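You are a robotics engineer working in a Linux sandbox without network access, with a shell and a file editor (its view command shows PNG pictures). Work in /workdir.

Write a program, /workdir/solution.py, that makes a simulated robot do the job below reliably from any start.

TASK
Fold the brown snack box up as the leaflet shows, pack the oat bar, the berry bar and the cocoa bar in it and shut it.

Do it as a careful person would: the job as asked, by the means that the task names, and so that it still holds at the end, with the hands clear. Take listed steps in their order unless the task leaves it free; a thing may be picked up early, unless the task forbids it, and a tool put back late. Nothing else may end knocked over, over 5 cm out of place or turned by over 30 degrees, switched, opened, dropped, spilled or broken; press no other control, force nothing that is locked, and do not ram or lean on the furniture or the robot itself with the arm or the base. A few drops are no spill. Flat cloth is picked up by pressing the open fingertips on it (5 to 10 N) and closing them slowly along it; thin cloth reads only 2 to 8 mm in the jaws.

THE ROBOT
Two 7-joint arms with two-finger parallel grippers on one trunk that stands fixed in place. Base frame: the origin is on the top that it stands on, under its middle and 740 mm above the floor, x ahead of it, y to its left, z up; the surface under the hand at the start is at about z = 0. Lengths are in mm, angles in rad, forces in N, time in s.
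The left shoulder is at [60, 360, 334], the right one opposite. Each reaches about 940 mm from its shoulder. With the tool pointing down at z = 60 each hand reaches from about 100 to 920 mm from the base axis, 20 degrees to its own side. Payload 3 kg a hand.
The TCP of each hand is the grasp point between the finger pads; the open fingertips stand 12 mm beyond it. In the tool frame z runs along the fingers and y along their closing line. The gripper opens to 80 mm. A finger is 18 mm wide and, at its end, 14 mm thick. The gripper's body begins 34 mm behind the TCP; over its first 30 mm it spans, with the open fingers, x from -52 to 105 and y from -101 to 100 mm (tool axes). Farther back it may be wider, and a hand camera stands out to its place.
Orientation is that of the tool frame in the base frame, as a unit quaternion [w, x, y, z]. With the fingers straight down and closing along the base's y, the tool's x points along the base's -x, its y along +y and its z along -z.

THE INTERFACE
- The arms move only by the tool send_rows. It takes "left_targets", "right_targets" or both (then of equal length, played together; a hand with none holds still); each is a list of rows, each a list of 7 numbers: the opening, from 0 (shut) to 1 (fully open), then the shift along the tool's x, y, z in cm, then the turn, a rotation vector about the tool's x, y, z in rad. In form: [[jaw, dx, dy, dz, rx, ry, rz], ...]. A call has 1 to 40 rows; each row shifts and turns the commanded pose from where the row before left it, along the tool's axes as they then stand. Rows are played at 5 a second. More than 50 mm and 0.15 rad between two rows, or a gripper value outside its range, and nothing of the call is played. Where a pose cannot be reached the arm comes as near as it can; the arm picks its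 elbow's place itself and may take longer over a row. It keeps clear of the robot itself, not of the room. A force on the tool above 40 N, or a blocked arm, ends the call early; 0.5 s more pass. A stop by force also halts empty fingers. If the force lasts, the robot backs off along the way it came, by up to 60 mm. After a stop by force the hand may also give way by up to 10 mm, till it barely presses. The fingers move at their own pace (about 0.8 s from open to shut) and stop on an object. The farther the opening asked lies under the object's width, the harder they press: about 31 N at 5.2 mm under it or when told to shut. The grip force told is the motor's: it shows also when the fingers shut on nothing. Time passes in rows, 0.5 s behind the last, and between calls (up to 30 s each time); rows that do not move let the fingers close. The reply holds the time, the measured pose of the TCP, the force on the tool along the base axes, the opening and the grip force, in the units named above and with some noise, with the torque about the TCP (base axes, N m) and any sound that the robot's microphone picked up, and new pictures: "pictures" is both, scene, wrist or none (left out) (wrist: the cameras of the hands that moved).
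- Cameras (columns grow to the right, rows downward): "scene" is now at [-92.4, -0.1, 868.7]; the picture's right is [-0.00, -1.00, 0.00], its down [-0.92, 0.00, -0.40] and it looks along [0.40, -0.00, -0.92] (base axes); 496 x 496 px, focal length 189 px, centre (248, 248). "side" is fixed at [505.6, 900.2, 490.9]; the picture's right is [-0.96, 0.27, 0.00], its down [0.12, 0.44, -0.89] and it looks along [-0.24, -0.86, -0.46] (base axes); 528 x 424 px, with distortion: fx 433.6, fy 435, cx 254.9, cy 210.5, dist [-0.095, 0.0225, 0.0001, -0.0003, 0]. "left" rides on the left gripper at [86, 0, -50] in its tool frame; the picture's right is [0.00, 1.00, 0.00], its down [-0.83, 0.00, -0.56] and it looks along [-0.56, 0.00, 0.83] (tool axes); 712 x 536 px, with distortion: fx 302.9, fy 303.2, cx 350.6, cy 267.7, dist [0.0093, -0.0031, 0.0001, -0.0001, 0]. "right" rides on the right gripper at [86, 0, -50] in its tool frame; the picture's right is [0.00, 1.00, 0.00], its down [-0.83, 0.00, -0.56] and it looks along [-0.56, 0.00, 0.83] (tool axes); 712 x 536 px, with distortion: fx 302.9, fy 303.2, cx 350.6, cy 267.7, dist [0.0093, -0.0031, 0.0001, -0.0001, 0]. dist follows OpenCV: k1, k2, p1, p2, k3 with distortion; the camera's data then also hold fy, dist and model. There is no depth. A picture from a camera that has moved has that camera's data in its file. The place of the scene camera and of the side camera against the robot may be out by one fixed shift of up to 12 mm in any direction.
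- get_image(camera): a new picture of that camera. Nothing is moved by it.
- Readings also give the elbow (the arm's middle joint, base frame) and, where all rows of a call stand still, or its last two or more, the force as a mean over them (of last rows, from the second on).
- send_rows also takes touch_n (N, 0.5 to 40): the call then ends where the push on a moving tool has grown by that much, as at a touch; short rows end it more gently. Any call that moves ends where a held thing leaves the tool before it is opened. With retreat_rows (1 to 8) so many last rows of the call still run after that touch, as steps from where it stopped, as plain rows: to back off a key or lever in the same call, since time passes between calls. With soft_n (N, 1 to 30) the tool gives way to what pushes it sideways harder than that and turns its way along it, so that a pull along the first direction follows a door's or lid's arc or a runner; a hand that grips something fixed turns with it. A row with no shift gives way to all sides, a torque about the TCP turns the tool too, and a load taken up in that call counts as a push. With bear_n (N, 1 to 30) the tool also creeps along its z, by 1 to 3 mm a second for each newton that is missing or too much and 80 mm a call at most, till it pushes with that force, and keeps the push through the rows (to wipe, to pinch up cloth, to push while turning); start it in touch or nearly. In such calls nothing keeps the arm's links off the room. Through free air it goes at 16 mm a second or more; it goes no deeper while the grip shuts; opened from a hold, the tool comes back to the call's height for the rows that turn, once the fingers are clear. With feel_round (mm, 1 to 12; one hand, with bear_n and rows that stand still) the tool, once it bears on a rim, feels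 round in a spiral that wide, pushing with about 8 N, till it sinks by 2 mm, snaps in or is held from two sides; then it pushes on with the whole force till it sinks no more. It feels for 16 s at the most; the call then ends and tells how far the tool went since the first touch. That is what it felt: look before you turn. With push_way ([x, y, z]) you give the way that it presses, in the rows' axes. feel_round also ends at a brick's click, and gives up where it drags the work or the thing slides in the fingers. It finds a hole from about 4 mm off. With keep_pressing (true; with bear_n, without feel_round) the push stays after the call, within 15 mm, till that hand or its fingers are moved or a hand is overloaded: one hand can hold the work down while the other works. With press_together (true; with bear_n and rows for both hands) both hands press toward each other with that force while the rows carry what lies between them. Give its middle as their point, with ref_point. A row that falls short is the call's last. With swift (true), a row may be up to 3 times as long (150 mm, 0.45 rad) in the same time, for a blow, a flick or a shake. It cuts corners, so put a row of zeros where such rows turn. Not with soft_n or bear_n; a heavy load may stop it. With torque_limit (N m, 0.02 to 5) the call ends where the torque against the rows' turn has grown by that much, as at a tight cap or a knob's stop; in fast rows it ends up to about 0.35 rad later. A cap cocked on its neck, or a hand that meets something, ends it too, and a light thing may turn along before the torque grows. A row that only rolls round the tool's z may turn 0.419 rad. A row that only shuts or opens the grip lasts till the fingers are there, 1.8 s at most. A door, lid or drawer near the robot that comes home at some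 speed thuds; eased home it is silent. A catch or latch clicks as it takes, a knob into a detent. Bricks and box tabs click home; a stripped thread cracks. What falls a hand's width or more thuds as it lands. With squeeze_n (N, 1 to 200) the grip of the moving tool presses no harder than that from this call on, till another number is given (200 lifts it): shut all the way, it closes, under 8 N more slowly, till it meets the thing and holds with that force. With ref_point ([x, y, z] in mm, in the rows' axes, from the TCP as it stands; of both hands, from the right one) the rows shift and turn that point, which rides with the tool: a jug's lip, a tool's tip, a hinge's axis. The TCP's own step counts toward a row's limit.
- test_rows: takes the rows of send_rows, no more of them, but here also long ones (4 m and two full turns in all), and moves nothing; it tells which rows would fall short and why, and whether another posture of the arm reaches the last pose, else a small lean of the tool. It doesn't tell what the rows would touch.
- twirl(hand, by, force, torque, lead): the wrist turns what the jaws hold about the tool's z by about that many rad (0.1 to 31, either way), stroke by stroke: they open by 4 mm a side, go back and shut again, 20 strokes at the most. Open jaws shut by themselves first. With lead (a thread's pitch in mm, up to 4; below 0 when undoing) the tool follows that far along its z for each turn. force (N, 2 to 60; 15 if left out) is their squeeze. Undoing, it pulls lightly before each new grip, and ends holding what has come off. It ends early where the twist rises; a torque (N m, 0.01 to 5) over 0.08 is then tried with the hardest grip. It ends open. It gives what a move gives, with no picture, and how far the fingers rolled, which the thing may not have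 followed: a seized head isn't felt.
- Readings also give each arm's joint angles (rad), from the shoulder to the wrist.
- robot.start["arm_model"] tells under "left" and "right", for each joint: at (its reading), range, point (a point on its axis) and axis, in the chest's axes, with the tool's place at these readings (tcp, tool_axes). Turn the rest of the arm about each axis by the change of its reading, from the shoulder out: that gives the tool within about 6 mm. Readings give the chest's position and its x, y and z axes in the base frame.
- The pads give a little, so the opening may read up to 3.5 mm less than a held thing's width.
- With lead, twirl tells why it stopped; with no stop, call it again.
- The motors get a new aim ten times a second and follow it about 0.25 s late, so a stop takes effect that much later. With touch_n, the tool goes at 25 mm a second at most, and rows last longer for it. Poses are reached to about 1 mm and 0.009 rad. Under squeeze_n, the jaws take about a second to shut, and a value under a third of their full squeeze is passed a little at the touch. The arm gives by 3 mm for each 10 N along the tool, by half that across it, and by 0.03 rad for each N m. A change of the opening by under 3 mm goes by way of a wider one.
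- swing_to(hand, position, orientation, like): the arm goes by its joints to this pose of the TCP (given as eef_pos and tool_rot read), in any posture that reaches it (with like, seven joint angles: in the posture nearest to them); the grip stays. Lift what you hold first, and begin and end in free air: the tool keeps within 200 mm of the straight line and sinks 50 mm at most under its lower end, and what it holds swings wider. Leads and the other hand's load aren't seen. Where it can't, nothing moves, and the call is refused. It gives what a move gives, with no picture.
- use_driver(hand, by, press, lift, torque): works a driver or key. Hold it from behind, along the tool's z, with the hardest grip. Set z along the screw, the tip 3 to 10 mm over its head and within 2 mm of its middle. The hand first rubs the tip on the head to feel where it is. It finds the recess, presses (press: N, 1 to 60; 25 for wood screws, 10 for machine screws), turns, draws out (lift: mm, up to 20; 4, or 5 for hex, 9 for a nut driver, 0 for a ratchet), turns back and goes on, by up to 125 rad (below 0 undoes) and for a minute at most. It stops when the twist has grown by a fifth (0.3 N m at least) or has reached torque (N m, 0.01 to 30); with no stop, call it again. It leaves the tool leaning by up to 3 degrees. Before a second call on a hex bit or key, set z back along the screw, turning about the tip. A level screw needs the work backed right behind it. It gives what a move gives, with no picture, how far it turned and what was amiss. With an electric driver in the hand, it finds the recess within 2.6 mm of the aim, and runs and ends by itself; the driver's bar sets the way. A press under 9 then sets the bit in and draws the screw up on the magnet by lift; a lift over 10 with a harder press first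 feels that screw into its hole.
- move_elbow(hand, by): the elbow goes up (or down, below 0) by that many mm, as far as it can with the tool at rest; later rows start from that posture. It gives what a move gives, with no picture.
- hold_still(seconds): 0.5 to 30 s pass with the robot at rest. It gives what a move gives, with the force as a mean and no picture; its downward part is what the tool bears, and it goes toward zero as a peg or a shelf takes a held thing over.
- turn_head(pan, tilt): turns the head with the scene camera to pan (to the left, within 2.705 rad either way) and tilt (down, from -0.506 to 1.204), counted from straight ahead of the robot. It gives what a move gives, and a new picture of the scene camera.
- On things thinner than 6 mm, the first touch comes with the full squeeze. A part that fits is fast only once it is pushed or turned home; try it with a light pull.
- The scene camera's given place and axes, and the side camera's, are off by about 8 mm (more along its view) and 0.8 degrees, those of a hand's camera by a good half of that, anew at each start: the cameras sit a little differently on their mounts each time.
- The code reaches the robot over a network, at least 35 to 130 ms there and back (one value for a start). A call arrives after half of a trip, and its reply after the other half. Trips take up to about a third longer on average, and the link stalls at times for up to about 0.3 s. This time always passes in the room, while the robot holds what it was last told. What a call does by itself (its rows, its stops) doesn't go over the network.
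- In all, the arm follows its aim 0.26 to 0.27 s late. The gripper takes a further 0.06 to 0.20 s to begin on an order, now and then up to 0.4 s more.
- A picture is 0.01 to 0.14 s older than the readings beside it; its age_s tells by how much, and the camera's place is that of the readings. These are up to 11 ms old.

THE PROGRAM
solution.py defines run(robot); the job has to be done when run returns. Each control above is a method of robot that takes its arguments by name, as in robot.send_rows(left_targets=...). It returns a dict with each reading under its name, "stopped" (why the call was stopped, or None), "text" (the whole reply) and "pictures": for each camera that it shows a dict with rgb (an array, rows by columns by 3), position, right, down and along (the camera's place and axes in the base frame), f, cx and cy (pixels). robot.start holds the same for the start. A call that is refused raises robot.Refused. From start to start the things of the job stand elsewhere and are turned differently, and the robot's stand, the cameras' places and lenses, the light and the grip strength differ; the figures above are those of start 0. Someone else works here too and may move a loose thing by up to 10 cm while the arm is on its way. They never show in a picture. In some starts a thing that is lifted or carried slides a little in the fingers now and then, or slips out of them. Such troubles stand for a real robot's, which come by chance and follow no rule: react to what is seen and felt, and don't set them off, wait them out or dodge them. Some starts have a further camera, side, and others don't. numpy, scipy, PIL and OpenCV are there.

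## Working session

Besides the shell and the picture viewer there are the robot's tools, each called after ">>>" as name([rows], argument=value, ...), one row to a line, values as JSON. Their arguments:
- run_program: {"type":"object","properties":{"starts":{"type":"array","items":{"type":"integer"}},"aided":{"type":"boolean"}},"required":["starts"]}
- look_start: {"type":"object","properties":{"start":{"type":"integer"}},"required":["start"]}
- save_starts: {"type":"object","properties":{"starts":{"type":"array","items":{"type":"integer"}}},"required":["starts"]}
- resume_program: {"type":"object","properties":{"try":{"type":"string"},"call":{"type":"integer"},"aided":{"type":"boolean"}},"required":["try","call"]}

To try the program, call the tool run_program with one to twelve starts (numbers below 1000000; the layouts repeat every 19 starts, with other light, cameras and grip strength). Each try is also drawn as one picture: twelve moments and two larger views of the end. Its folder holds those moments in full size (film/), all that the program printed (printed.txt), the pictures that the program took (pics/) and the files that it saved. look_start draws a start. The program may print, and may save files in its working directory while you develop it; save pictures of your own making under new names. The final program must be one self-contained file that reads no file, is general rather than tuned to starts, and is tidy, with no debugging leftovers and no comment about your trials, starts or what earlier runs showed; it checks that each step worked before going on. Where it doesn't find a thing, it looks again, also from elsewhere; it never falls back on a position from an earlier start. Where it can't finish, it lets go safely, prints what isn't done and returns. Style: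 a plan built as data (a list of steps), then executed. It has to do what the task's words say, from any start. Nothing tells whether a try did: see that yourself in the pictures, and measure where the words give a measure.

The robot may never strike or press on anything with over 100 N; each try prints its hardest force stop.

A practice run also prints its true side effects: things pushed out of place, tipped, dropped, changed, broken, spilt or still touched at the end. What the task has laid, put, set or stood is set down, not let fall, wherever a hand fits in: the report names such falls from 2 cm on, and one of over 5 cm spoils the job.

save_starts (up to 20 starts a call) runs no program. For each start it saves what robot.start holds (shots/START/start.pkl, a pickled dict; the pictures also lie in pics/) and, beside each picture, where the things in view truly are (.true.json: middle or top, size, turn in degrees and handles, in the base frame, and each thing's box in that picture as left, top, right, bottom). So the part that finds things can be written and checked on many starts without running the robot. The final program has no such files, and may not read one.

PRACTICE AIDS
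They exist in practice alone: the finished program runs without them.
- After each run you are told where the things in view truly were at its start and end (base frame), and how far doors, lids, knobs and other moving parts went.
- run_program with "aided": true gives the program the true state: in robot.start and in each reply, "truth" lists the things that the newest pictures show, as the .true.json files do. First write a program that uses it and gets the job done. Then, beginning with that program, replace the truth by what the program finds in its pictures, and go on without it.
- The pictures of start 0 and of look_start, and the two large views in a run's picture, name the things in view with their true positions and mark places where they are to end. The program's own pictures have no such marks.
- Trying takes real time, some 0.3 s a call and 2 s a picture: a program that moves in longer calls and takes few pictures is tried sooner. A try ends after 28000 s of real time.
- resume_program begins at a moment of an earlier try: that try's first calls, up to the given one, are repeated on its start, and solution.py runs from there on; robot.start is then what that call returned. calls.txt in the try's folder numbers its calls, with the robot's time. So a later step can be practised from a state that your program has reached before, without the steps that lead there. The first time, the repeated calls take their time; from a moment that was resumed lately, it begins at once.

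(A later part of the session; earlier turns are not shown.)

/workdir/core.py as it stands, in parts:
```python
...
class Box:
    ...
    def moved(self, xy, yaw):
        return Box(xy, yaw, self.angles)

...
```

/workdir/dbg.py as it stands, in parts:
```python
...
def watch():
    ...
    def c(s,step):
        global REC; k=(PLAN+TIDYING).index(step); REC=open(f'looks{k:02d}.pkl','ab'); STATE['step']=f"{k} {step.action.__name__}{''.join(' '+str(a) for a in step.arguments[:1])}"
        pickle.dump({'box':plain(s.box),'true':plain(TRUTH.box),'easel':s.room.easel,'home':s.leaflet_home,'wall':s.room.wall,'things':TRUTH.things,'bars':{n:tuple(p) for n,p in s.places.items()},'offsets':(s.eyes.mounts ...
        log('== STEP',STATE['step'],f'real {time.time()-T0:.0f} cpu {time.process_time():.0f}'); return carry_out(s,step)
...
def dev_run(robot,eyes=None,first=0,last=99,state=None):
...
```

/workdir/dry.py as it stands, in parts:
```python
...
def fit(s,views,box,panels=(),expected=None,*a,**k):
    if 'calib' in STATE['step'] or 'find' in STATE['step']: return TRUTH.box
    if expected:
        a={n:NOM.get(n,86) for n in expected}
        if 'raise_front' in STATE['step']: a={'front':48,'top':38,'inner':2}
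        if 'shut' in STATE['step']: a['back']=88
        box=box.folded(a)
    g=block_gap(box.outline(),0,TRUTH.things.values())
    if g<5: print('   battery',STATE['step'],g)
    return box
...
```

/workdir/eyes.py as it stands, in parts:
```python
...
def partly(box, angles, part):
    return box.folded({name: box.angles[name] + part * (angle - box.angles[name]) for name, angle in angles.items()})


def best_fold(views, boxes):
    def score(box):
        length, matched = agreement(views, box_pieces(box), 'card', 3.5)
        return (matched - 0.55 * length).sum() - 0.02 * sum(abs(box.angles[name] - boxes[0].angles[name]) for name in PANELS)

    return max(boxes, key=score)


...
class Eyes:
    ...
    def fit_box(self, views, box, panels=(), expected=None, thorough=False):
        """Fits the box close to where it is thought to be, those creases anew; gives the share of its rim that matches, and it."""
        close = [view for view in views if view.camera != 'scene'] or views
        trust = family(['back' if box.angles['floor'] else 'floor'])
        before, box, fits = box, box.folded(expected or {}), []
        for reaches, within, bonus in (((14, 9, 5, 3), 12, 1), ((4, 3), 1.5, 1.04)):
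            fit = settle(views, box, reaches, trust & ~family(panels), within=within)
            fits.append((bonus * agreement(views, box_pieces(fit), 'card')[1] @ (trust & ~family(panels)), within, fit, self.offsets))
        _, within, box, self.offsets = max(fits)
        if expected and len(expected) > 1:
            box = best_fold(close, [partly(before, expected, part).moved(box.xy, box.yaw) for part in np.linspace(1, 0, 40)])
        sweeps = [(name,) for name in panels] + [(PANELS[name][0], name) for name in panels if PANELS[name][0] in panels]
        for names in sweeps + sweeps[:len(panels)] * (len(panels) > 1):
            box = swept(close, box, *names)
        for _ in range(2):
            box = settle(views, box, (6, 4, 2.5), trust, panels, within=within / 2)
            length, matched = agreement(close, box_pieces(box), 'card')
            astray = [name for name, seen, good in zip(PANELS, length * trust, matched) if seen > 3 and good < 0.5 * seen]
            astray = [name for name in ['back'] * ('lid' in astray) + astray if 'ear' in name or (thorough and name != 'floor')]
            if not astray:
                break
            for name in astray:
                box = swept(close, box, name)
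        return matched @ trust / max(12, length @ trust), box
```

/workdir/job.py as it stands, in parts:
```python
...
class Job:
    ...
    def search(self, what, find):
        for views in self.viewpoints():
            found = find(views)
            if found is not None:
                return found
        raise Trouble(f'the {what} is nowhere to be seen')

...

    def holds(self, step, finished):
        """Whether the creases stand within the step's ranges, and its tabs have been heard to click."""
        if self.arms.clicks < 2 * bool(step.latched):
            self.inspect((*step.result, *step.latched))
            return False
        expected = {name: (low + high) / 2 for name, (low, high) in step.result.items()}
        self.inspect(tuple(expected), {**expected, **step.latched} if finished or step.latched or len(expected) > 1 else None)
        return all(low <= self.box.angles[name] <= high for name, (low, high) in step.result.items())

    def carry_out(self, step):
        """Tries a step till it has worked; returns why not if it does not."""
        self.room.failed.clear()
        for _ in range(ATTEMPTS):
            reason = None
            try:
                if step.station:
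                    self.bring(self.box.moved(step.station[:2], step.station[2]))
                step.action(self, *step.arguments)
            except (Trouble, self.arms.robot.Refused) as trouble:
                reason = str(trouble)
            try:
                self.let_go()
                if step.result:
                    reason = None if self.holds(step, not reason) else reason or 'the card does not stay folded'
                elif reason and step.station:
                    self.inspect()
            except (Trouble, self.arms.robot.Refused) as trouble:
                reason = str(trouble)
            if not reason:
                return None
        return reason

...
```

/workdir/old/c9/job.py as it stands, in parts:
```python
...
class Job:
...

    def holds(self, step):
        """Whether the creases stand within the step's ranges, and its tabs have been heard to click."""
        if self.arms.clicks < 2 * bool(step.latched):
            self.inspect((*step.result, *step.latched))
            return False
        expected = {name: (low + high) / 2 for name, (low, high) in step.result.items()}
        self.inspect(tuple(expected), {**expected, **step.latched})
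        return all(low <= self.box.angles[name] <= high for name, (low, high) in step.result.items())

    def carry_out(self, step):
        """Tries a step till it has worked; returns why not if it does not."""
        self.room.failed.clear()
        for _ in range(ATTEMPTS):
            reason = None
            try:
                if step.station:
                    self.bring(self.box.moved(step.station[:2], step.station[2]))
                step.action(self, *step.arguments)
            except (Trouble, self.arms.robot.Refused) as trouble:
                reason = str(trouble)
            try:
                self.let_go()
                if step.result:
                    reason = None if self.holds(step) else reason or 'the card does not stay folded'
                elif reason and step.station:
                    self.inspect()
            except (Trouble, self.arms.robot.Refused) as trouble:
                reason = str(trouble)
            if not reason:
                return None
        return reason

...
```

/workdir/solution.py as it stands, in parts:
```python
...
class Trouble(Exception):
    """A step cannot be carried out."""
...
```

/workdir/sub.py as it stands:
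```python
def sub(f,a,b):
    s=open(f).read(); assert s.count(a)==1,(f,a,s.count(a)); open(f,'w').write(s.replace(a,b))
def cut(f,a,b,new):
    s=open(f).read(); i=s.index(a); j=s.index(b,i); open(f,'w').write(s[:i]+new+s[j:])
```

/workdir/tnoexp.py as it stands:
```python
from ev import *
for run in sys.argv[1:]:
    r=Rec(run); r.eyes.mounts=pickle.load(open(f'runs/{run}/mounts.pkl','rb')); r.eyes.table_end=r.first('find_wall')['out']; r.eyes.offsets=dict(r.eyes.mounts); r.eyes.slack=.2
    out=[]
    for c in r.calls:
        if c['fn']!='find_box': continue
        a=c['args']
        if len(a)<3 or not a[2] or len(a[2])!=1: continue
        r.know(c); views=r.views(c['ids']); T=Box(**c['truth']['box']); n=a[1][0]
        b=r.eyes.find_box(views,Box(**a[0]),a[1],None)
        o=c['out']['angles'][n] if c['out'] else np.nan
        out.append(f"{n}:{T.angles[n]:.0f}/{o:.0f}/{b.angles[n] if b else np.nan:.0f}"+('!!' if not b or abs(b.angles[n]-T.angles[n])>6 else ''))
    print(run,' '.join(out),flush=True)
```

```bash
cd /workdir && sed -i "s/if c\['fn'\]!='find_box': continue/if 'box' not in c['fn']: continue/" tnoexp.py; export OMP_NUM_THREADS=1; (python tnoexp.py 109_start37 109_start21 109_start28 109_start29 109_start30 109_start31 > o0 2>&1 &  python tnoexp.py 109_start32 109_start33 109_start34 109_start57 109_start70 109_start71 > o1 2>&1; wait); cat o0 o1
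```

```text
109_start37 side+:83/81/81 side-:82/81/81 front ear-:29/93/34 front ear+:86/92/95!! back ear+:86/93/84 back ear-:85/94/85 back:35/34/34 flap:59/59/60 wing+:95/94/94 wing-:92/92/92
109_start21 side+:1/17/-2 side+:82/81/81 side-:82/81/81 front ear-:86/93/93!! front ear+:86/93/92!! back ear+:86/84/84 back ear-:85/84/84 back:35/33/33 flap:59/60/59 wing+:96/95/95 wing-:91/95/94
109_start28 side+:82/82/82 side-:83/82/82 front ear-:86/94/94!! front ear+:84/92/92!! back ear+:86/84/84 back ear-:84/93/83 back:34/33/33 flap:59/59/60 wing+:95/97/97 wing-:92/91/92
109_start29 side+:83/82/82 side-:83/81/81 front ear-:87/95/94!! front ear+:91/98/98!! back ear+:85/84/84 back ear-:85/85/85
109_start30 side+:83/82/82 side-:83/81/81 front ear-:85/94/94!! front ear+:87/94/92 back ear+:85/83/84 back ear-:83/83/83 back:-0/-0/-0 back:35/33/33 flap:59/60/60 wing+:95/93/93 wing-:92/92/92
109_start31 side+:83/81/81 side-:82/81/81 front ear-:85/95/94!! front ear+:86/93/92!! back ear+:86/94/84 back ear-:84/84/84 back:34/33/33 flap:59/59/59 wing+:94/95/95 wing-:92/91/91
109_start32 side+:83/82/82 side-:84/82/82 front ear-:29/93/12!! front ear+:86/94/92!! back ear+:85/84/84 back ear-:96/96/97
109_start33 side+:83/81/81 side-:83/81/81 front ear-:86/95/93!! front ear+:84/97/97!! back ear+:85/92/82 back ear-:84/93/83 back:34/33/33 flap:58/59/59 wing+:94/93/93 wing-:92/91/92
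109_start34 side+:82/81/81 side-:83/82/82 front ear-:85/95/94!! front ear+:92/93/92 back ear+:87/92/84 back ear-:85/84/84
109_start57 side+:82/81/81 side-:83/82/82 front ear-:92/93/92 front ear+:85/91/91!! back ear+:86/93/84 back ear-:84/84/84
109_start70 side+:82/81/81 side-:83/81/81 front ear-:85/95/94!! front ear+:87/92/96!! back ear+:85/84/84 back ear-:85/93/84 back:35/34/34 flap:59/60/60 wing+:94/95/95 wing-:92/92/92
109_start71 side+:83/81/81 side-:83/82/82 front ear-:87/95/94!! front ear+:90/93/93 back ear+:86/84/84 back ear-:84/84/84
```

```bash
cd /workdir && python - <<'E'
from sub import *
sub('job.py','def holds(self, step, finished):','def holds(self, step):')
sub('job.py',' if finished or step.latched or len(expected) > 1 else None)',')')
sub('job.py','self.holds(step, not reason)','self.holds(step)')
sub('eyes.py','''        if expected and len(expected) > 1:
            box = best_fold(close, [partly(before, expected, part).moved(box.xy, box.yaw) for part in np.linspace(1, 0, 40)])
''','''        if expected:
            parts = np.linspace(1, 0, 40) if len(expected) > 1 else [0]
            box = best_fold(close, [partly(before, expected, part).moved(box.xy, box.yaw) for part in parts])
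''')
E
sed -i 's/a\[1\],None)/a[1],a[2])/' tnoexp.py; export OMP_NUM_THREADS=1; (python tnoexp.py 109_start37 109_start21 109_start28 109_start29 109_start30 109_start31 > o0 2>&1 &  python tnoexp.py 109_start32 109_start33 109_start34 109_start57 109_start70 109_start71 > o1 2>&1; wait); cat o0 o1
```

```text
109_start37 side+:83/81/81 side-:82/81/81 front ear-:29/93/30 front ear+:86/92/95!! back ear+:86/93/83 back ear-:85/94/84 back:35/34/34 flap:59/59/58 wing+:95/94/94 wing-:92/92/92
109_start21 side+:1/17/-2 side+:82/81/81 side-:82/81/81 front ear-:86/93/93!! front ear+:86/93/96!! back ear+:86/84/84 back ear-:85/84/85 back:35/33/33 flap:59/60/59 wing+:96/95/95 wing-:91/95/95
109_start28 side+:82/82/82 side-:83/82/82 front ear-:86/94/93!! front ear+:84/92/93!! back ear+:86/84/82 back ear-:84/93/81 back:34/33/33 flap:59/59/58 wing+:95/97/97 wing-:92/91/92
109_start29 side+:83/82/82 side-:83/81/81 front ear-:87/95/94!! front ear+:91/98/98!! back ear+:85/84/82 back ear-:85/85/85
109_start30 side+:83/82/82 side-:83/81/81 front ear-:85/94/93!! front ear+:87/94/93 back ear+:85/83/82 back ear-:83/83/82 back:-0/-0/-0 back:35/33/33 flap:59/60/59 wing+:95/93/93 wing-:92/92/91
109_start31 side+:83/81/81 side-:82/81/81 front ear-:85/95/94!! front ear+:86/93/95!! back ear+:86/94/84 back ear-:84/84/81 back:34/33/33 flap:59/59/58 wing+:94/95/95 wing-:92/91/92
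109_start32 side+:83/82/82 side-:84/82/82 front ear-:29/93/12!! front ear+:86/94/95!! back ear+:85/84/81 back ear-:96/96/98
109_start33 side+:83/81/81 side-:83/81/82 front ear-:86/95/95!! front ear+:84/97/98!! back ear+:85/92/82 back ear-:84/93/81 back:34/33/33 flap:58/59/58 wing+:94/93/94 wing-:92/91/92
109_start34 side+:82/81/81 side-:83/82/82 front ear-:85/95/94!! front ear+:92/93/92 back ear+:87/92/84 back ear-:85/84/84
109_start57 side+:82/81/81 side-:83/82/82 front ear-:92/93/92 front ear+:85/91/91!! back ear+:86/93/84 back ear-:84/84/83
109_start70 side+:82/81/81 side-:83/81/82 front ear-:85/95/94!! front ear+:87/92/95!! back ear+:85/84/82 back ear-:85/93/84 back:35/34/34 flap:59/60/59 wing+:94/95/95 wing-:92/92/92
109_start71 side+:83/81/81 side-:83/82/82 front ear-:87/95/93 front ear+:90/93/93 back ear+:86/84/84 back ear-:84/84/82
```

```bash
cd /workdir && for r in 109_start37 109_start32; do echo == $r; awk '/STEP 8/,/STEP 9/' runs/$r/log.txt | cut -c1-260; done; for s in 78 80 87; do echo == $s; grep -n -i -B2 -A1 "stop" runs/110_start$s/calls.txt | cut -c1-220 | head -30; done; ls runs/110_start87
```

```text
== 109_start37
 178  301.3 == STEP 8 fold_ear front ear- real 455 cpu 34
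 178  301.3    begin 13 l[150,0] ea13
 179  304.9      send_ l [-16.2   0.2 249.3] F [0.6 0.1 0.1] w 0.0
 180  307.1      swing l [-125.5  131.5   81.5] F [ 0.2 -0.4  0.3] w 0.0
 180  307.1    begin 12 r[50,0,0,0] jo12
 181  309.7      swing r [50.4  0.2 81.9] F [-0.4  0.1  0.1] w 80.1 | hold [-0.8  0.4 -0.3] dq 0.006
 183  309.7    fit_box [45, 46]  (214.1,-32.7,-90.3) side+=78 side-=80 err [-0.1  0.5] -0.2  [232. 230.] 0.2s
 184  311.4      send_ r [49.9 -0.  21.9] F [0.2 0.  0.2] w 80.1
 185  313.6      send_ r [50.   0.1 15.2] F [ 1.5 -1.8  6.2] w 79.9 bear_n=7
 186  314.4      send_ r [50.   0.1 15.1] F [ 2.8 -2.7 13. ] w 79.9
 187  315.8      send_ l [-124.7  132.2   30.2] F [-0.2  0.1  0.7] w 0.0 | hold [ 2.8 -1.6 13.8] dq 0.001
 188  319.8      send_ l [-57.3 119.2  26.9] F [-1.  -0.8  0.6] w 0.0 | hold [ 0.  -0.6  5.8] dq 0.002 stopped in row 18 (right hand): the force on the tool passed its limit at 40 N (the readings are from after the stop); the commanded pose is now the measured
 188  319.8 !! TROUBLE the left hand was stopped: stopped in row 18 (right hand): the force on the tool passed its limit at 40 N (the readings are from after the stop); the commanded pose is now the measured one
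 189  320.8      send_ l [-56.8 119.8  84.7] F [ 0.4  0.5 -0.4] w 0.0 | hold [ 1.2 -0.3  2. ] dq 0.003
 190  321.5      send_ r [50.7  0.4 28.9] F [ 0.2  0.1 -0.6] w 79.8
 191  322.7      send_ r [49.5  0.5 85.6] F [0.7 0.1 0.1] w 79.8
 192  325.3      swing r [345.2 117.6 370.1] F [ 0.9  0.3 -0.1] w 79.8
 193  326.9      send_ l [-56.5 119.9  84.5] F [ 0.9 -1.  -0.5] w 79.8
 194  328.8      swing l [-11.   50.8 248.9] F [ 0.4 -0.5 -0.2] w 79.8
 196  328.8    fit_box [47, 48]  (197.0,-47.2,-90.7) side+=82 side-=81 fe-=93 err [ 0.7 -0.1] 0.0 front ear-+64 [176. 172.] 0.5s
 196  328.8 == STEP 9 fold_ear front ear+ real 487 cpu 37
== 109_start32
 180  321.2 == STEP 8 fold_ear front ear- real 490 cpu 28
 180  321.2    begin 16 l[150,0] ea16
 181  325.2      send_ l [-15.4  -0.3 249.3] F [0.3 0.1 0.1] w 0.0
 182  327.5      swing l [-125.6  131.8   81.7] F [-0.2 -0.2  0.4] w 0.0
 182  327.5    begin 13 r[50,0,0,0] jo13
 183  330.1      swing r [50.1  0.4 82.3] F [-0.3  0.8  0. ] w 79.5 | hold [ 0.8 -0.  -0.7] dq 0.003
 185  330.1    fit_box [46, 47]  (213.2,-32.1,-90.0) side+=79 side-=82 err [ 0.5 -1.2] -0.3  [222. 221.] 0.1s
 186  332.0      send_ r [50.  -0.5 22.2] F [-0.1 -0.3  0.5] w 79.5
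 187  334.3      send_ r [49.3 -0.5 15.3] F [ 1.6 -0.2  6.8] w 79.4 bear_n=7
 188  335.2      send_ r [49.2 -0.5 15.2] F [ 3.  -1.3 13.3] w 79.4
 189  336.6      send_ l [-125.1  132.3   29.9] F [ 0.4  0.3 -0.3] w 0.0 | hold [ 3.3 -1.5 12.4] dq 0.002
 190  341.0      send_ l [-55.9 117.   28.7] F [ 0.2 -0.   1. ] w 0.0 | hold [ 0.1 -0.6  0.6] dq 0.004 stopped in row 18 (right hand): the force on the tool passed its limit at 40 N (the readings are from after the stop); the commanded pose is now the measured
 190  341.0 !! TROUBLE the left hand was stopped: stopped in row 18 (right hand): the force on the tool passed its limit at 40 N (the readings are from after the stop); the commanded pose is now the measured one
 191  342.1      send_ l [-56.6 117.1  85. ] F [0.7 0.8 0.5] w 0.0 | hold [-0.1 -0.2  0.2] dq 0.002
 192  343.0      send_ r [49.1  0.1 28.6] F [-0.4 -0.4  0. ] w 79.5
 193  344.1      send_ r [49.4  0.6 86.1] F [-0.2  0.3  0.5] w 79.5
 194  346.7      swing r [346.3 116.6 369.9] F [-0.1 -0.3 -0.6] w 79.5
 195  348.2      send_ l [-56.3 117.3  84.8] F [ 0.5 -0.7 -0.6] w 79.8
 196  350.1      swing l [-10.6  50.3 249.5] F [0.2 0.5 0.7] w 79.8
 198  350.1    fit_box [48, 49]  (194.9,-48.6,-90.7) side+=83 side-=82 fe-=93 err [ 0.6 -1.1] 0.0 front ear-+64 [171. 169.] 0.2s
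 198  350.1 == STEP 9 fold_ear front ear+ real 523 cpu 31
== 78
== 80
== 87
calls.txt
film
film.png
pics
printed.txt
solution.py
```

```bash
cd /workdir && python - <<'E'
import glob,re,collections
for f in sorted(glob.glob('runs/10[0-9]_*/log.txt'))+sorted(glob.glob('runs/09*/log.txt')):
    step=''; beg=[]
    for l in open(f):
        if '== STEP' in l: step=' '.join(l.split()[4:]).split(' real')[0]; beg=[]
        if ' begin ' in l: beg.append(l.split()[4])
        if 'passed its limit' in l and 'TROUBLE' not in l:
            m=re.search(r'(send_|swing) (\w) (\[[^\]]*\]).*stopped (in row \d+)?[^(]*\((\w+)',l)
            print(f.split('/')[1],l.split()[0],step,beg[-2:],m.groups() if m else l[:100])
E
ls runs | grep -c '^10[0-9]_'; head -5 runs/110_start87/calls.txt; grep -v -E "get_image|hold_still" runs/110_start87/calls.txt | awk '{$1="";print}' | sed 's/[0-9.]\+//g' | sort | uniq -c
```

```text
100_start22 408 14 raise_back ['l[-89,0,90,1]', 'l[0,0]'] ('send_', 'l', '[ 1.8 90.4 36.3]', 'in row 15', 'left')
100_start24 195 8 fold_ear front ear- ['l[210,12]', 'r[50,115,0,0]'] ('send_', 'l', '[-60.1 120.   29. ]', 'in row 14', 'right')
100_start25 188 8 fold_ear front ear- ['l[180,12]', 'r[50,50,0,0]'] ('send_', 'l', '[-50.9  68.4  33.4]', 'in row 25', 'right')
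100_start25 381 14 raise_back ['l[-89,0,90,1]', 'l[0,0]'] ('send_', 'l', '[ 1.  90.3 34.9]', 'in row 15', 'left')
100_start25 478 17 fold_on_lid wing- ['l[89,-50,90,1]'] ('send_', 'l', '[ 90.3 -48.7  38.4]', 'in row 2', 'left')
100_start25 489 17 fold_on_lid wing- ['l[0]', 'l[89,-50,90,1]'] ('send_', 'l', '[ 89.3 -49.4  37.9]', 'in row 1', 'left')
100_start26 376 14 raise_back ['l[-89,0,90,1]', 'l[30,0]'] ('send_', 'l', '[27.6 88.9 36.7]', 'in row 15', 'left')
100_start26 459 16 fold_on_lid wing+ ['l[-55,-225,0,-15]', 'r[-270,1]'] ('send_', 'r', '[  88.8 -271.5   45.7]', 'in row 7', 'left')
100_start26 685 21 shut ['r[0,180,10]', 'l[20]'] ('send_', 'r', '[  7.  -91.5 115.2]', 'in row 22', 'right')
100_start26 702 21 shut ['r[0,180,10]', 'l[20]'] ('send_', 'r', '[  5.5 -89.2 119.4]', 'in row 21', 'right')
100_start26 733 21 shut ['r[0,180,10]', 'l[20]'] ('send_', 'r', '[  3.6 -95.  105.1]', 'in row 21', 'right')
100_start38 633 21 shut ['r[0,180,10]', 'l[20]'] ('send_', 'r', '[  4.3 -71.9  65.9]', 'in row 6', 'right')
100_start38 665 21 shut ['r[0,180,10]', 'l[20]'] ('send_', 'r', '[  7.3 -90.6 103.2]', 'in row 22', 'right')
100_start38 680 21 shut ['r[0,180,10]', 'l[20]'] ('send_', 'r', '[  2.1 -91.6 102.2]', 'in row 22', 'right')
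100_start38 695 21 shut ['r[0,180,10]', 'l[20]'] ('send_', 'r', '[  1.4 -91.1 102.6]', 'in row 22', 'right')
100_start38 710 21 shut ['r[0,180,10]', 'l[20]'] ('send_', 'r', '[  1.8 -91.7 100.3]', 'in row 22', 'right')
101_start62 192 7 fold_side side- ['l[-65,0]', 'r[60,60,0,0]'] ('send_', 'l', '[-142.3   64.3   13.4]', 'in row 3', 'right')
101_start62 240 8 fold_ear front ear- ['l[150,0]', 'r[50,0,0,0]'] ('send_', 'l', '[-57.6 118.9  27.3]', 'in row 18', 'right')
102_start57 153 6 fold_side side+ ['r[0,1]', 'l[-60,60,0,-15]'] ('send_', 'r', '[133.5  -0.7  37.3]', 'in row 1', 'left')
102_start57 180 6 fold_side side+ ['r[0,1]', 'l[-60,60,0,-15]'] ('send_', 'r', '[90.8 -0.4 53. ]', 'in row 9', 'left')
102_start59 459 16 fold_on_lid wing+ ['l[-55,-225,0,-15]', 'r[-270,1]'] ('send_', 'r', '[  88.9 -271.6   45.4]', 'in row 7', 'left')
102_start59 567 18 pack oat ['r[490,-533,0,178,0]', 'r[490,-541,0,175,0]'] ('send_', 'r', '[ 172.  -570.6   31.6]', 'in row 1', 'right')
102_start64 141 6 fold_side side+ ['r[-65,1]', 'l[-60,-30,0,-15]'] ('send_', 'r', '[ 90.5 -66.4  54.4]', 'in row 8', 'left')
102_start65 417 16 fold_on_lid wing+ ['l[-55,-225,0,-15]', 'r[-270,1]'] ('send_', 'r', '[  87.9 -271.3   45.6]', 'in row 8', 'left')
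105_start59 361 13 roll_over ['l[25,0]', 'r[20,-118,90,-20]'] ('send_', 'l', '[25.1 82.1 23.4]', 'in row 3', 'right')
105_start63 461 16 fold_on_lid wing+ ['l[-55,-225,0,-15]', 'r[-270,1]'] ('send_', 'r', '[  87.7 -270.9   46.5]', 'in row 7', 'left')
105_start66 489 16 fold_on_lid wing+ ['l[-55,-225,0,-15]', 'r[-270,1]'] ('send_', 'l', '[ -57.6 -226.    17.1]', 'in row 1', 'left')
105_start67 187 6 fold_side side+ ['r[-35,1]', 'l[-60,0,0,-15]'] ('send_', 'r', '[ 92.1 -35.7  53.6]', 'in row 8', 'left')
105_start67 620 13 roll_over ['l[0,0]', 'r[20,-118,90,-20]'] ('send_', 'l', '[-1.3 80.8 48.5]', 'in row 3', 'left')
105_start68 300 12 raise_front ['l[-12,0]', 'r[0,-58,-90,0]'] ('send_', 'l', '[ 12.3 196.6  49.2]', 'in row 1', 'right')
105_start68 515 16 fold_on_lid wing+ ['l[-55,-225,0,-15]', 'r[-270,1]'] ('send_', 'r', '[  87.  -271.3   45.5]', 'in row 7', 'left')
105_start70 348 13 roll_over ['l[25,0]', 'r[20,-118,90,-20]'] ('send_', 'l', '[27.5 81.7 60.2]', 'in row 3', 'left')
105_start70 371 13 roll_over ['l[25,0]', 'r[20,-118,90,-20]'] ('send_', 'l', '[26.1 77.4 62.5]', 'in row 3', 'left')
105_start70 394 13 roll_over ['l[25,180]', 'r[20,-118,90,-20]'] ('send_', 'l', '[25.  77.8 42. ]', 'in row 5', 'left')
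105_start70 426 13 roll_over ['l[25,0]', 'r[20,-118,90,-20]'] ('send_', 'l', '[25.3 84.  59.7]', 'in row 2', 'left')
105_start74 486 16 fold_on_lid wing+ ['l[-55,-225,0,-15]', 'r[-270,1]'] ('send_', 'r', '[  87.1 -271.4   46.3]', 'in row 7', 'left')
108_start21 167 6 fold_side side+ ['r[0,1]', 'l[-30,30,0,-30]'] ('send_', 'r', '[139.5  -0.8  13.8]', 'in row 8', 'left')
108_start21 254 8 fold_ear front ear- ['l[150,0]', 'r[50,0,0,0]'] ('send_', 'l', '[-51.6 112.6  29.9]', 'in row 19', 'right')
108_start57 165 7 fold_side side- ['l[-65,0]', 'r[60,60,0,0]'] ('send_', 'l', '[-131.2   65.1   38.8]', 'in row 2', 'right')
108_start70 483 13 roll_over ['l[0,0]', 'r[20,-118,90,-20]'] ('send_', 'l', '[ 0.9 81.7 58.7]', 'in row 3', 'left')
108_start70 602 13 roll_over ['l[25,0]', 'r[20,-118,90,-20]'] ('send_', 'l', '[25.4 89.9 59. ]', 'in row 6', 'left')
109_start21 145 6 fold_side side+ ['r[0,1]', 'l[-30,30,0,-30]'] ('send_', 'r', '[140.3  -2.3  13.6]', 'in row 2', 'left')
109_start28 357 13 roll_over ['l[0,0]', 'r[20,-118,90,-20]'] ('send_', 'l', '[-0.  80.9 54.4]', 'in row 3', 'left')
109_start28 411 13 roll_over ['l[0,0]', 'r[20,-118,90,-20]'] ('send_', 'l', '[ 0.4 91.2 65. ]', 'in row 5', 'left')
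109_start28 444 13 roll_over ['l[25,0]', 'r[20,-118,90,-20]'] ('send_', 'l', '[24.5 87.5 64. ]', 'in row 2', 'left')
109_start29 378 13 roll_over ['l[25,0]', 'r[20,-118,90,-20]'] ('send_', 'l', '[25.6 80.1 58.9]', 'in row 3', 'left')
109_start29 414 13 roll_over ['l[25,180]', 'r[20,-118,90,-20]'] ('send_', 'l', '[24.4 79.6 60.8]', 'in row 3', 'left')
109_start29 441 13 roll_over ['l[0,0]', 'r[20,-118,90,-20]'] ('send_', 'l', '[ 0.7 79.9 59.7]', 'in row 3', 'left')
109_start29 478 13 roll_over ['l[0,0]', 'r[20,-118,90,-20]'] ('send_', 'l', '[-0.5 80.9 59.6]', 'in row 3', 'left')
109_start29 513 13 roll_over ['l[0,180]', 'r[20,-118,90,-20]'] ('send_', 'l', '[-0.2 79.4 59.9]', 'in row 2', 'left')
109_start29 539 13 roll_over ['l[0,0]', 'r[20,-118,90,-20]'] ('send_', 'l', '[ 1.6 78.8 58. ]', 'in row 3', 'left')
109_start32 190 8 fold_ear front ear- ['l[150,0]', 'r[50,0,0,0]'] ('send_', 'l', '[-55.9 117.   28.7]', 'in row 18', 'right')
109_start32 358 13 roll_over ['l[0,0]', 'r[20,-118,90,-20]'] ('send_', 'l', '[ 0.7 81.  57. ]', 'in row 3', 'left')
109_start32 394 13 roll_over ['l[25,0]', 'r[20,-118,90,-20]'] ('send_', 'l', '[24.9 81.  55.1]', 'in row 3', 'left')
109_start32 454 13 roll_over ['l[0,180]', 'r[20,-118,90,-20]'] ('send_', 'l', '[ 0.5 97.6 63.4]', 'in row 5', 'left')
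109_start32 477 13 roll_over ['l[0,180]', 'r[20,-118,90,-20]'] ('send_', 'l', '[-0.  97.2 63.7]', 'in row 5', 'left')
109_start32 501 13 roll_over ['l[0,180]', 'r[20,-118,90,-20]'] ('send_', 'l', '[-0.8 94.5 64.5]', 'in row 5', 'left')
109_start33 108 6 fold_side side+ ['l', 'l'] ('send_', 'l', '[ 1.4  5.3 17.7]', 'in row 5', 'left')
109_start34 362 13 roll_over ['l[25,0]', 'r[20,-118,90,-20]'] ('send_', 'l', '[24.7 81.2 60.6]', 'in row 3', 'left')
109_start34 400 13 roll_over ['l[25,0]', 'r[20,-118,90,-20]'] ('send_', 'l', '[26.1 80.8 60.8]', 'in row 3', 'left')
109_start37 188 8 fold_ear front ear- ['l[150,0]', 'r[50,0,0,0]'] ('send_', 'l', '[-57.3 119.2  26.9]', 'in row 18', 'right')
109_start57 331 13 roll_over ['l[25,0]', 'r[20,-118,90,-20]'] ('send_', 'l', '[26.5 79.1 59.7]', 'in row 3', 'left')
109_start70 329 13 roll_over ['l[0,180]', 'r[20,-118,90,-20]'] ('send_', 'l', '[-0.2 80.2 58.8]', 'in row 3', 'left')
109_start70 365 13 roll_over ['l[25,180]', 'r[20,-118,90,-20]'] ('send_', 'l', '[25.1 79.  59.3]', 'in row 3', 'left')
109_start70 402 13 roll_over ['l[25,0]', 'r[20,-118,90,-20]'] ('send_', 'l', '[26.2 79.6 57. ]', 'in row 3', 'left')
109_start71 121 6 fold_side side+ ['l', 'l'] ('send_', 'l', '[-3.4 13.4 17.3]', 'in row 3', 'left')
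109_start71 333 12 raise_front ['l[-12,0]', 'r[0,-58,-90,0]'] ('send_', 'l', '[ 12.2 194.6  49. ]', 'in row 1', 'right')
109_start71 391 13 roll_over ['l[25,180]', 'r[20,-118,90,-20]'] ('send_', 'l', '[26.3 79.5 58.7]', 'in row 3', 'left')
109_start71 425 13 roll_over ['l[25,180]', 'r[20,-118,90,-20]'] ('send_', 'l', '[25.9 81.  59.1]', 'in row 3', 'left')
109_start71 452 13 roll_over ['l[0,0]', 'r[20,-118,90,-20]'] ('send_', 'l', '[ 0.5 79.6 57.3]', 'in row 3', 'left')
109_start71 479 13 roll_over ['l[0,0]', 'r[20,-118,90,-20]'] ('send_', 'l', '[ 0.2 80.  59.3]', 'in row 3', 'left')
109_start71 514 13 roll_over ['l[25,0]', 'r[20,-118,90,-20]'] ('send_', 'l', '[25.6 79.5 58. ]', 'in row 3', 'left')
109_start71 540 13 roll_over ['l[0,0]', 'r[20,-118,90,-20]'] ('send_', 'l', '[-0.2 81.6 58.4]', 'in row 3', 'left')
090_start23 219 8 fold_ear front ear+ ['l[180,0]', 'r[20,-115,0,-20]'] ('send_', 'l', '[ 50.3 116.2  31.5]', 'in row 12', 'left')
090_start23 382 13 roll_over ['l[25,0]', 'r[20,-118,90,-20]'] ('send_', 'l', '[25.7 80.4 62.2]', 'in row 2', 'left')
090_start23 413 13 roll_over ['l[25,0]', 'r[20,-118,90,-20]'] ('send_', 'l', '[26.2 83.7 61.6]', 'in row 2', 'left')
090_start23 444 13 roll_over ['l[25,0]', 'r[20,-118,90,-20]'] ('send_', 'l', '[24.8 78.  62.1]', 'in row 2', 'left')
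090_start23 467 13 roll_over ['l[0,0]', 'r[20,-118,90,-20]'] ('send_', 'l', '[ 0.1 79.2 60.8]', 'in row 2', 'left')
090_start23 499 13 roll_over ['l[25,0]', 'r[20,-118,90,-20]'] ('send_', 'l', '[25.9 79.4 60.7]', 'in row 2', 'left')
090_start27 297 13 roll_over ['l[25,0]', 'r[20,-118,90,-20]'] ('send_', 'r', '[  18.  -122.4   17.5]', 'in row 2', 'right')
090_start27 317 13 roll_over ['l[25,0]', 'r[20,-118,90,-20]'] ('send_', 'l', '[25.8 78.5 62.3]', 'in row 2', 'left')
090_start27 348 13 roll_over ['l[25,0]', 'r[20,-118,90,-20]'] ('send_', 'l', '[25.9 78.5 62.4]', 'in row 2', 'left')
090_start27 362 13 roll_over ['l[0,180]', 'r[20,-118,90,-20]'] ('send_', 'r', '[  20.4 -121.6   17.9]', 'in row 2', 'right')
090_start27 381 13 roll_over ['l[0,180]', 'r[20,-118,90,-20]'] ('send_', 'l', '[ 1.1 79.8 61.3]', 'in row 3', 'left')
090_start36 281 9 fold_ear back ear+ ['r[180,0]', 'l[20,115,0,-20]'] ('send_', 'l', '[ 14.7 114.5  17.7]', 'in row 2', 'left')
090_start36 348 11 fold_ear front ear- ['l[90,-12]', 'r[20,-115,90,-20]'] ('send_', 'l', '[-49.2  87.1  28. ]', 'in row 16', 'right')
092_start20 420 13 roll_over ['l[25,0]', 'r[20,-118,90,-20]'] ('send_', 'l', '[25.2 79.  59.9]', 'in row 3', 'left')
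092_start20 449 13 roll_over ['l[25,180]', 'r[20,-118,90,-20]'] ('send_', 'l', '[25.9 89.9 58.6]', 'in row 4', 'left')
092_start20 480 13 roll_over ['l[0,180]', 'r[20,-118,90,-20]'] ('send_', 'l', '[ 0.7 81.  47.5]', 'in row 3', 'left')
092_start20 520 13 roll_over ['l[25,180]', 'r[20,-118,90,-20]'] ('send_', 'l', '[26.3 79.8 60.3]', 'in row 3', 'left')
092_start42 158 7 fold_side side- ['l[-65,0]', 'r[60,60,0,0]'] ('send_', 'r', '[59.5 58.3 15.2]', 'in row 1', 'right')
092_start42 502 13 roll_over ['l[25,0]', 'r[20,-118,90,-20]'] ('send_', 'l', '[26.8 88.8 58.1]', 'in row 5', 'left')
092_start42 531 13 roll_over ['l[25,0]', 'r[20,-118,90,-20]'] ('send_', 'l', '[25.7 86.9 60.6]', 'in row 5', 'left')
092_start42 560 13 roll_over ['l[25,0]', 'r[20,-118,90,-20]'] ('send_', 'l', '[27.8 85.7 59.1]', 'in row 5', 'left')
092_start46 347 13 roll_over ['l[25,180]', 'r[20,-118,90,-20]'] ('send_', 'l', '[25.8 83.5 35. ]', 'in row 2', 'left')
092_start46 379 13 roll_over ['l[25,0]', 'r[20,-118,90,-20]'] ('send_', 'l', '[26.4 77.8 63.1]', 'in row 3', 'left')
092_start46 408 13 roll_over ['l[25,0]', 'r[20,-118,90,-20]'] ('send_', 'l', '[26.2 89.  58.6]', 'in row 5', 'left')
092_start46 439 13 roll_over ['l[25,0]', 'r[20,-118,90,-20]'] ('send_', 'l', '[26.8 79.9 62.8]', 'in row 3', 'left')
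093_start46 345  [] ('send_', 'l', '[-0.4 86.7 16.2]', 'in row 11', 'left')
095_start8 54  [] ('send_', 'l', '[ 0.1 86.1 62.8]', 'in row 4', 'left')
095_start8 62  [] ('send_', 'l', '[-41.3  85.4  59.3]', 'in row 6', 'right')
096_start8 27  [] ('send_', 'l', '[ 25.  131.2  31.1]', 'in row 3', 'left')
096_start8 39  [] ('send_', 'l', '[26.6 77.9 41. ]', 'in row 5', 'left')
098_start8 23  [] ('send_', 'l', '[25.2 89.3 28.5]', 'in row 1', 'left')
57
1 0.8 s send_rows
2 2.1 s send_rows
3 3.8 s swing_to
4 6.4 s swing_to
5 6.5 s get_image
    414   s send_rows
    158   s swing_to
```

```bash
cd /workdir && cat mk.sh && sed -i 's/(PLAN+TIDYING)/(PLAN+TIDYING+LEAVING)/g' dbg.py && EYES=eyes.py sh mk.sh <<'E'
def run(robot):
    roll,press=Job.roll_over,Job.press; S={'n':0}
    def p(s,hand,force):
        if 'roll_over' in STATE['step'] and force==18:
            S['n']+=1
            if S['n']==2: raise Trouble('forced')
        return press(s,hand,force)
    Job.press=p
    dev_run(robot, Eyes)
E
python -c "import solution" && rm -f log.txt looks*.pkl; python -m pyflakes solution.py 2>/dev/null | head; sed -n '/def press/,/def catch/p' job.py
```

```text
cat core.py arms.py ways.py $EYES job.py dbg.py > solution.py; cat >> solution.py
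    def press(self, hand, force):
        for _ in range(3):
            missing = force - self.arms.force(hand)[2]
            if abs(missing) > 2:
                self.arms.shift(hand, -Z * missing / 4)

    def hold_for(self, *ways, force=25, **options):
        """Holds the card down with one hand and has the other ready; returns that one's way."""
        worker, holder = self.begin_pair(*ways, **options)
        u, v, azimuth, lean = holder.detail
        self.hold(holder.hand, tips_at(self.box, vec(u, v, CARD), down(azimuth, lean)), force)
        return worker.hand, worker.detail

    def catch(self, hand, lifter, push):
```

```bash
cd /workdir && EYES=eyes.py sh mk.sh <<'E'
def run(robot):
    press=Job.press; S={'n':int(robot.start['left_eef_pos'][0]*10)%2}
    def p(s,hand,force):
        if 'roll_over' in STATE['step'] and force==18:
            S['n']+=1
            if S['n']==3: raise Trouble('forced')
        return press(s,hand,force)
    Job.press=p
    dev_run(robot, Eyes)
E
python -c "import solution" && rm -f log.txt looks*.pkl; python -m pyflakes solution.py 2>/dev/null | head
```

```text
(no output)
```

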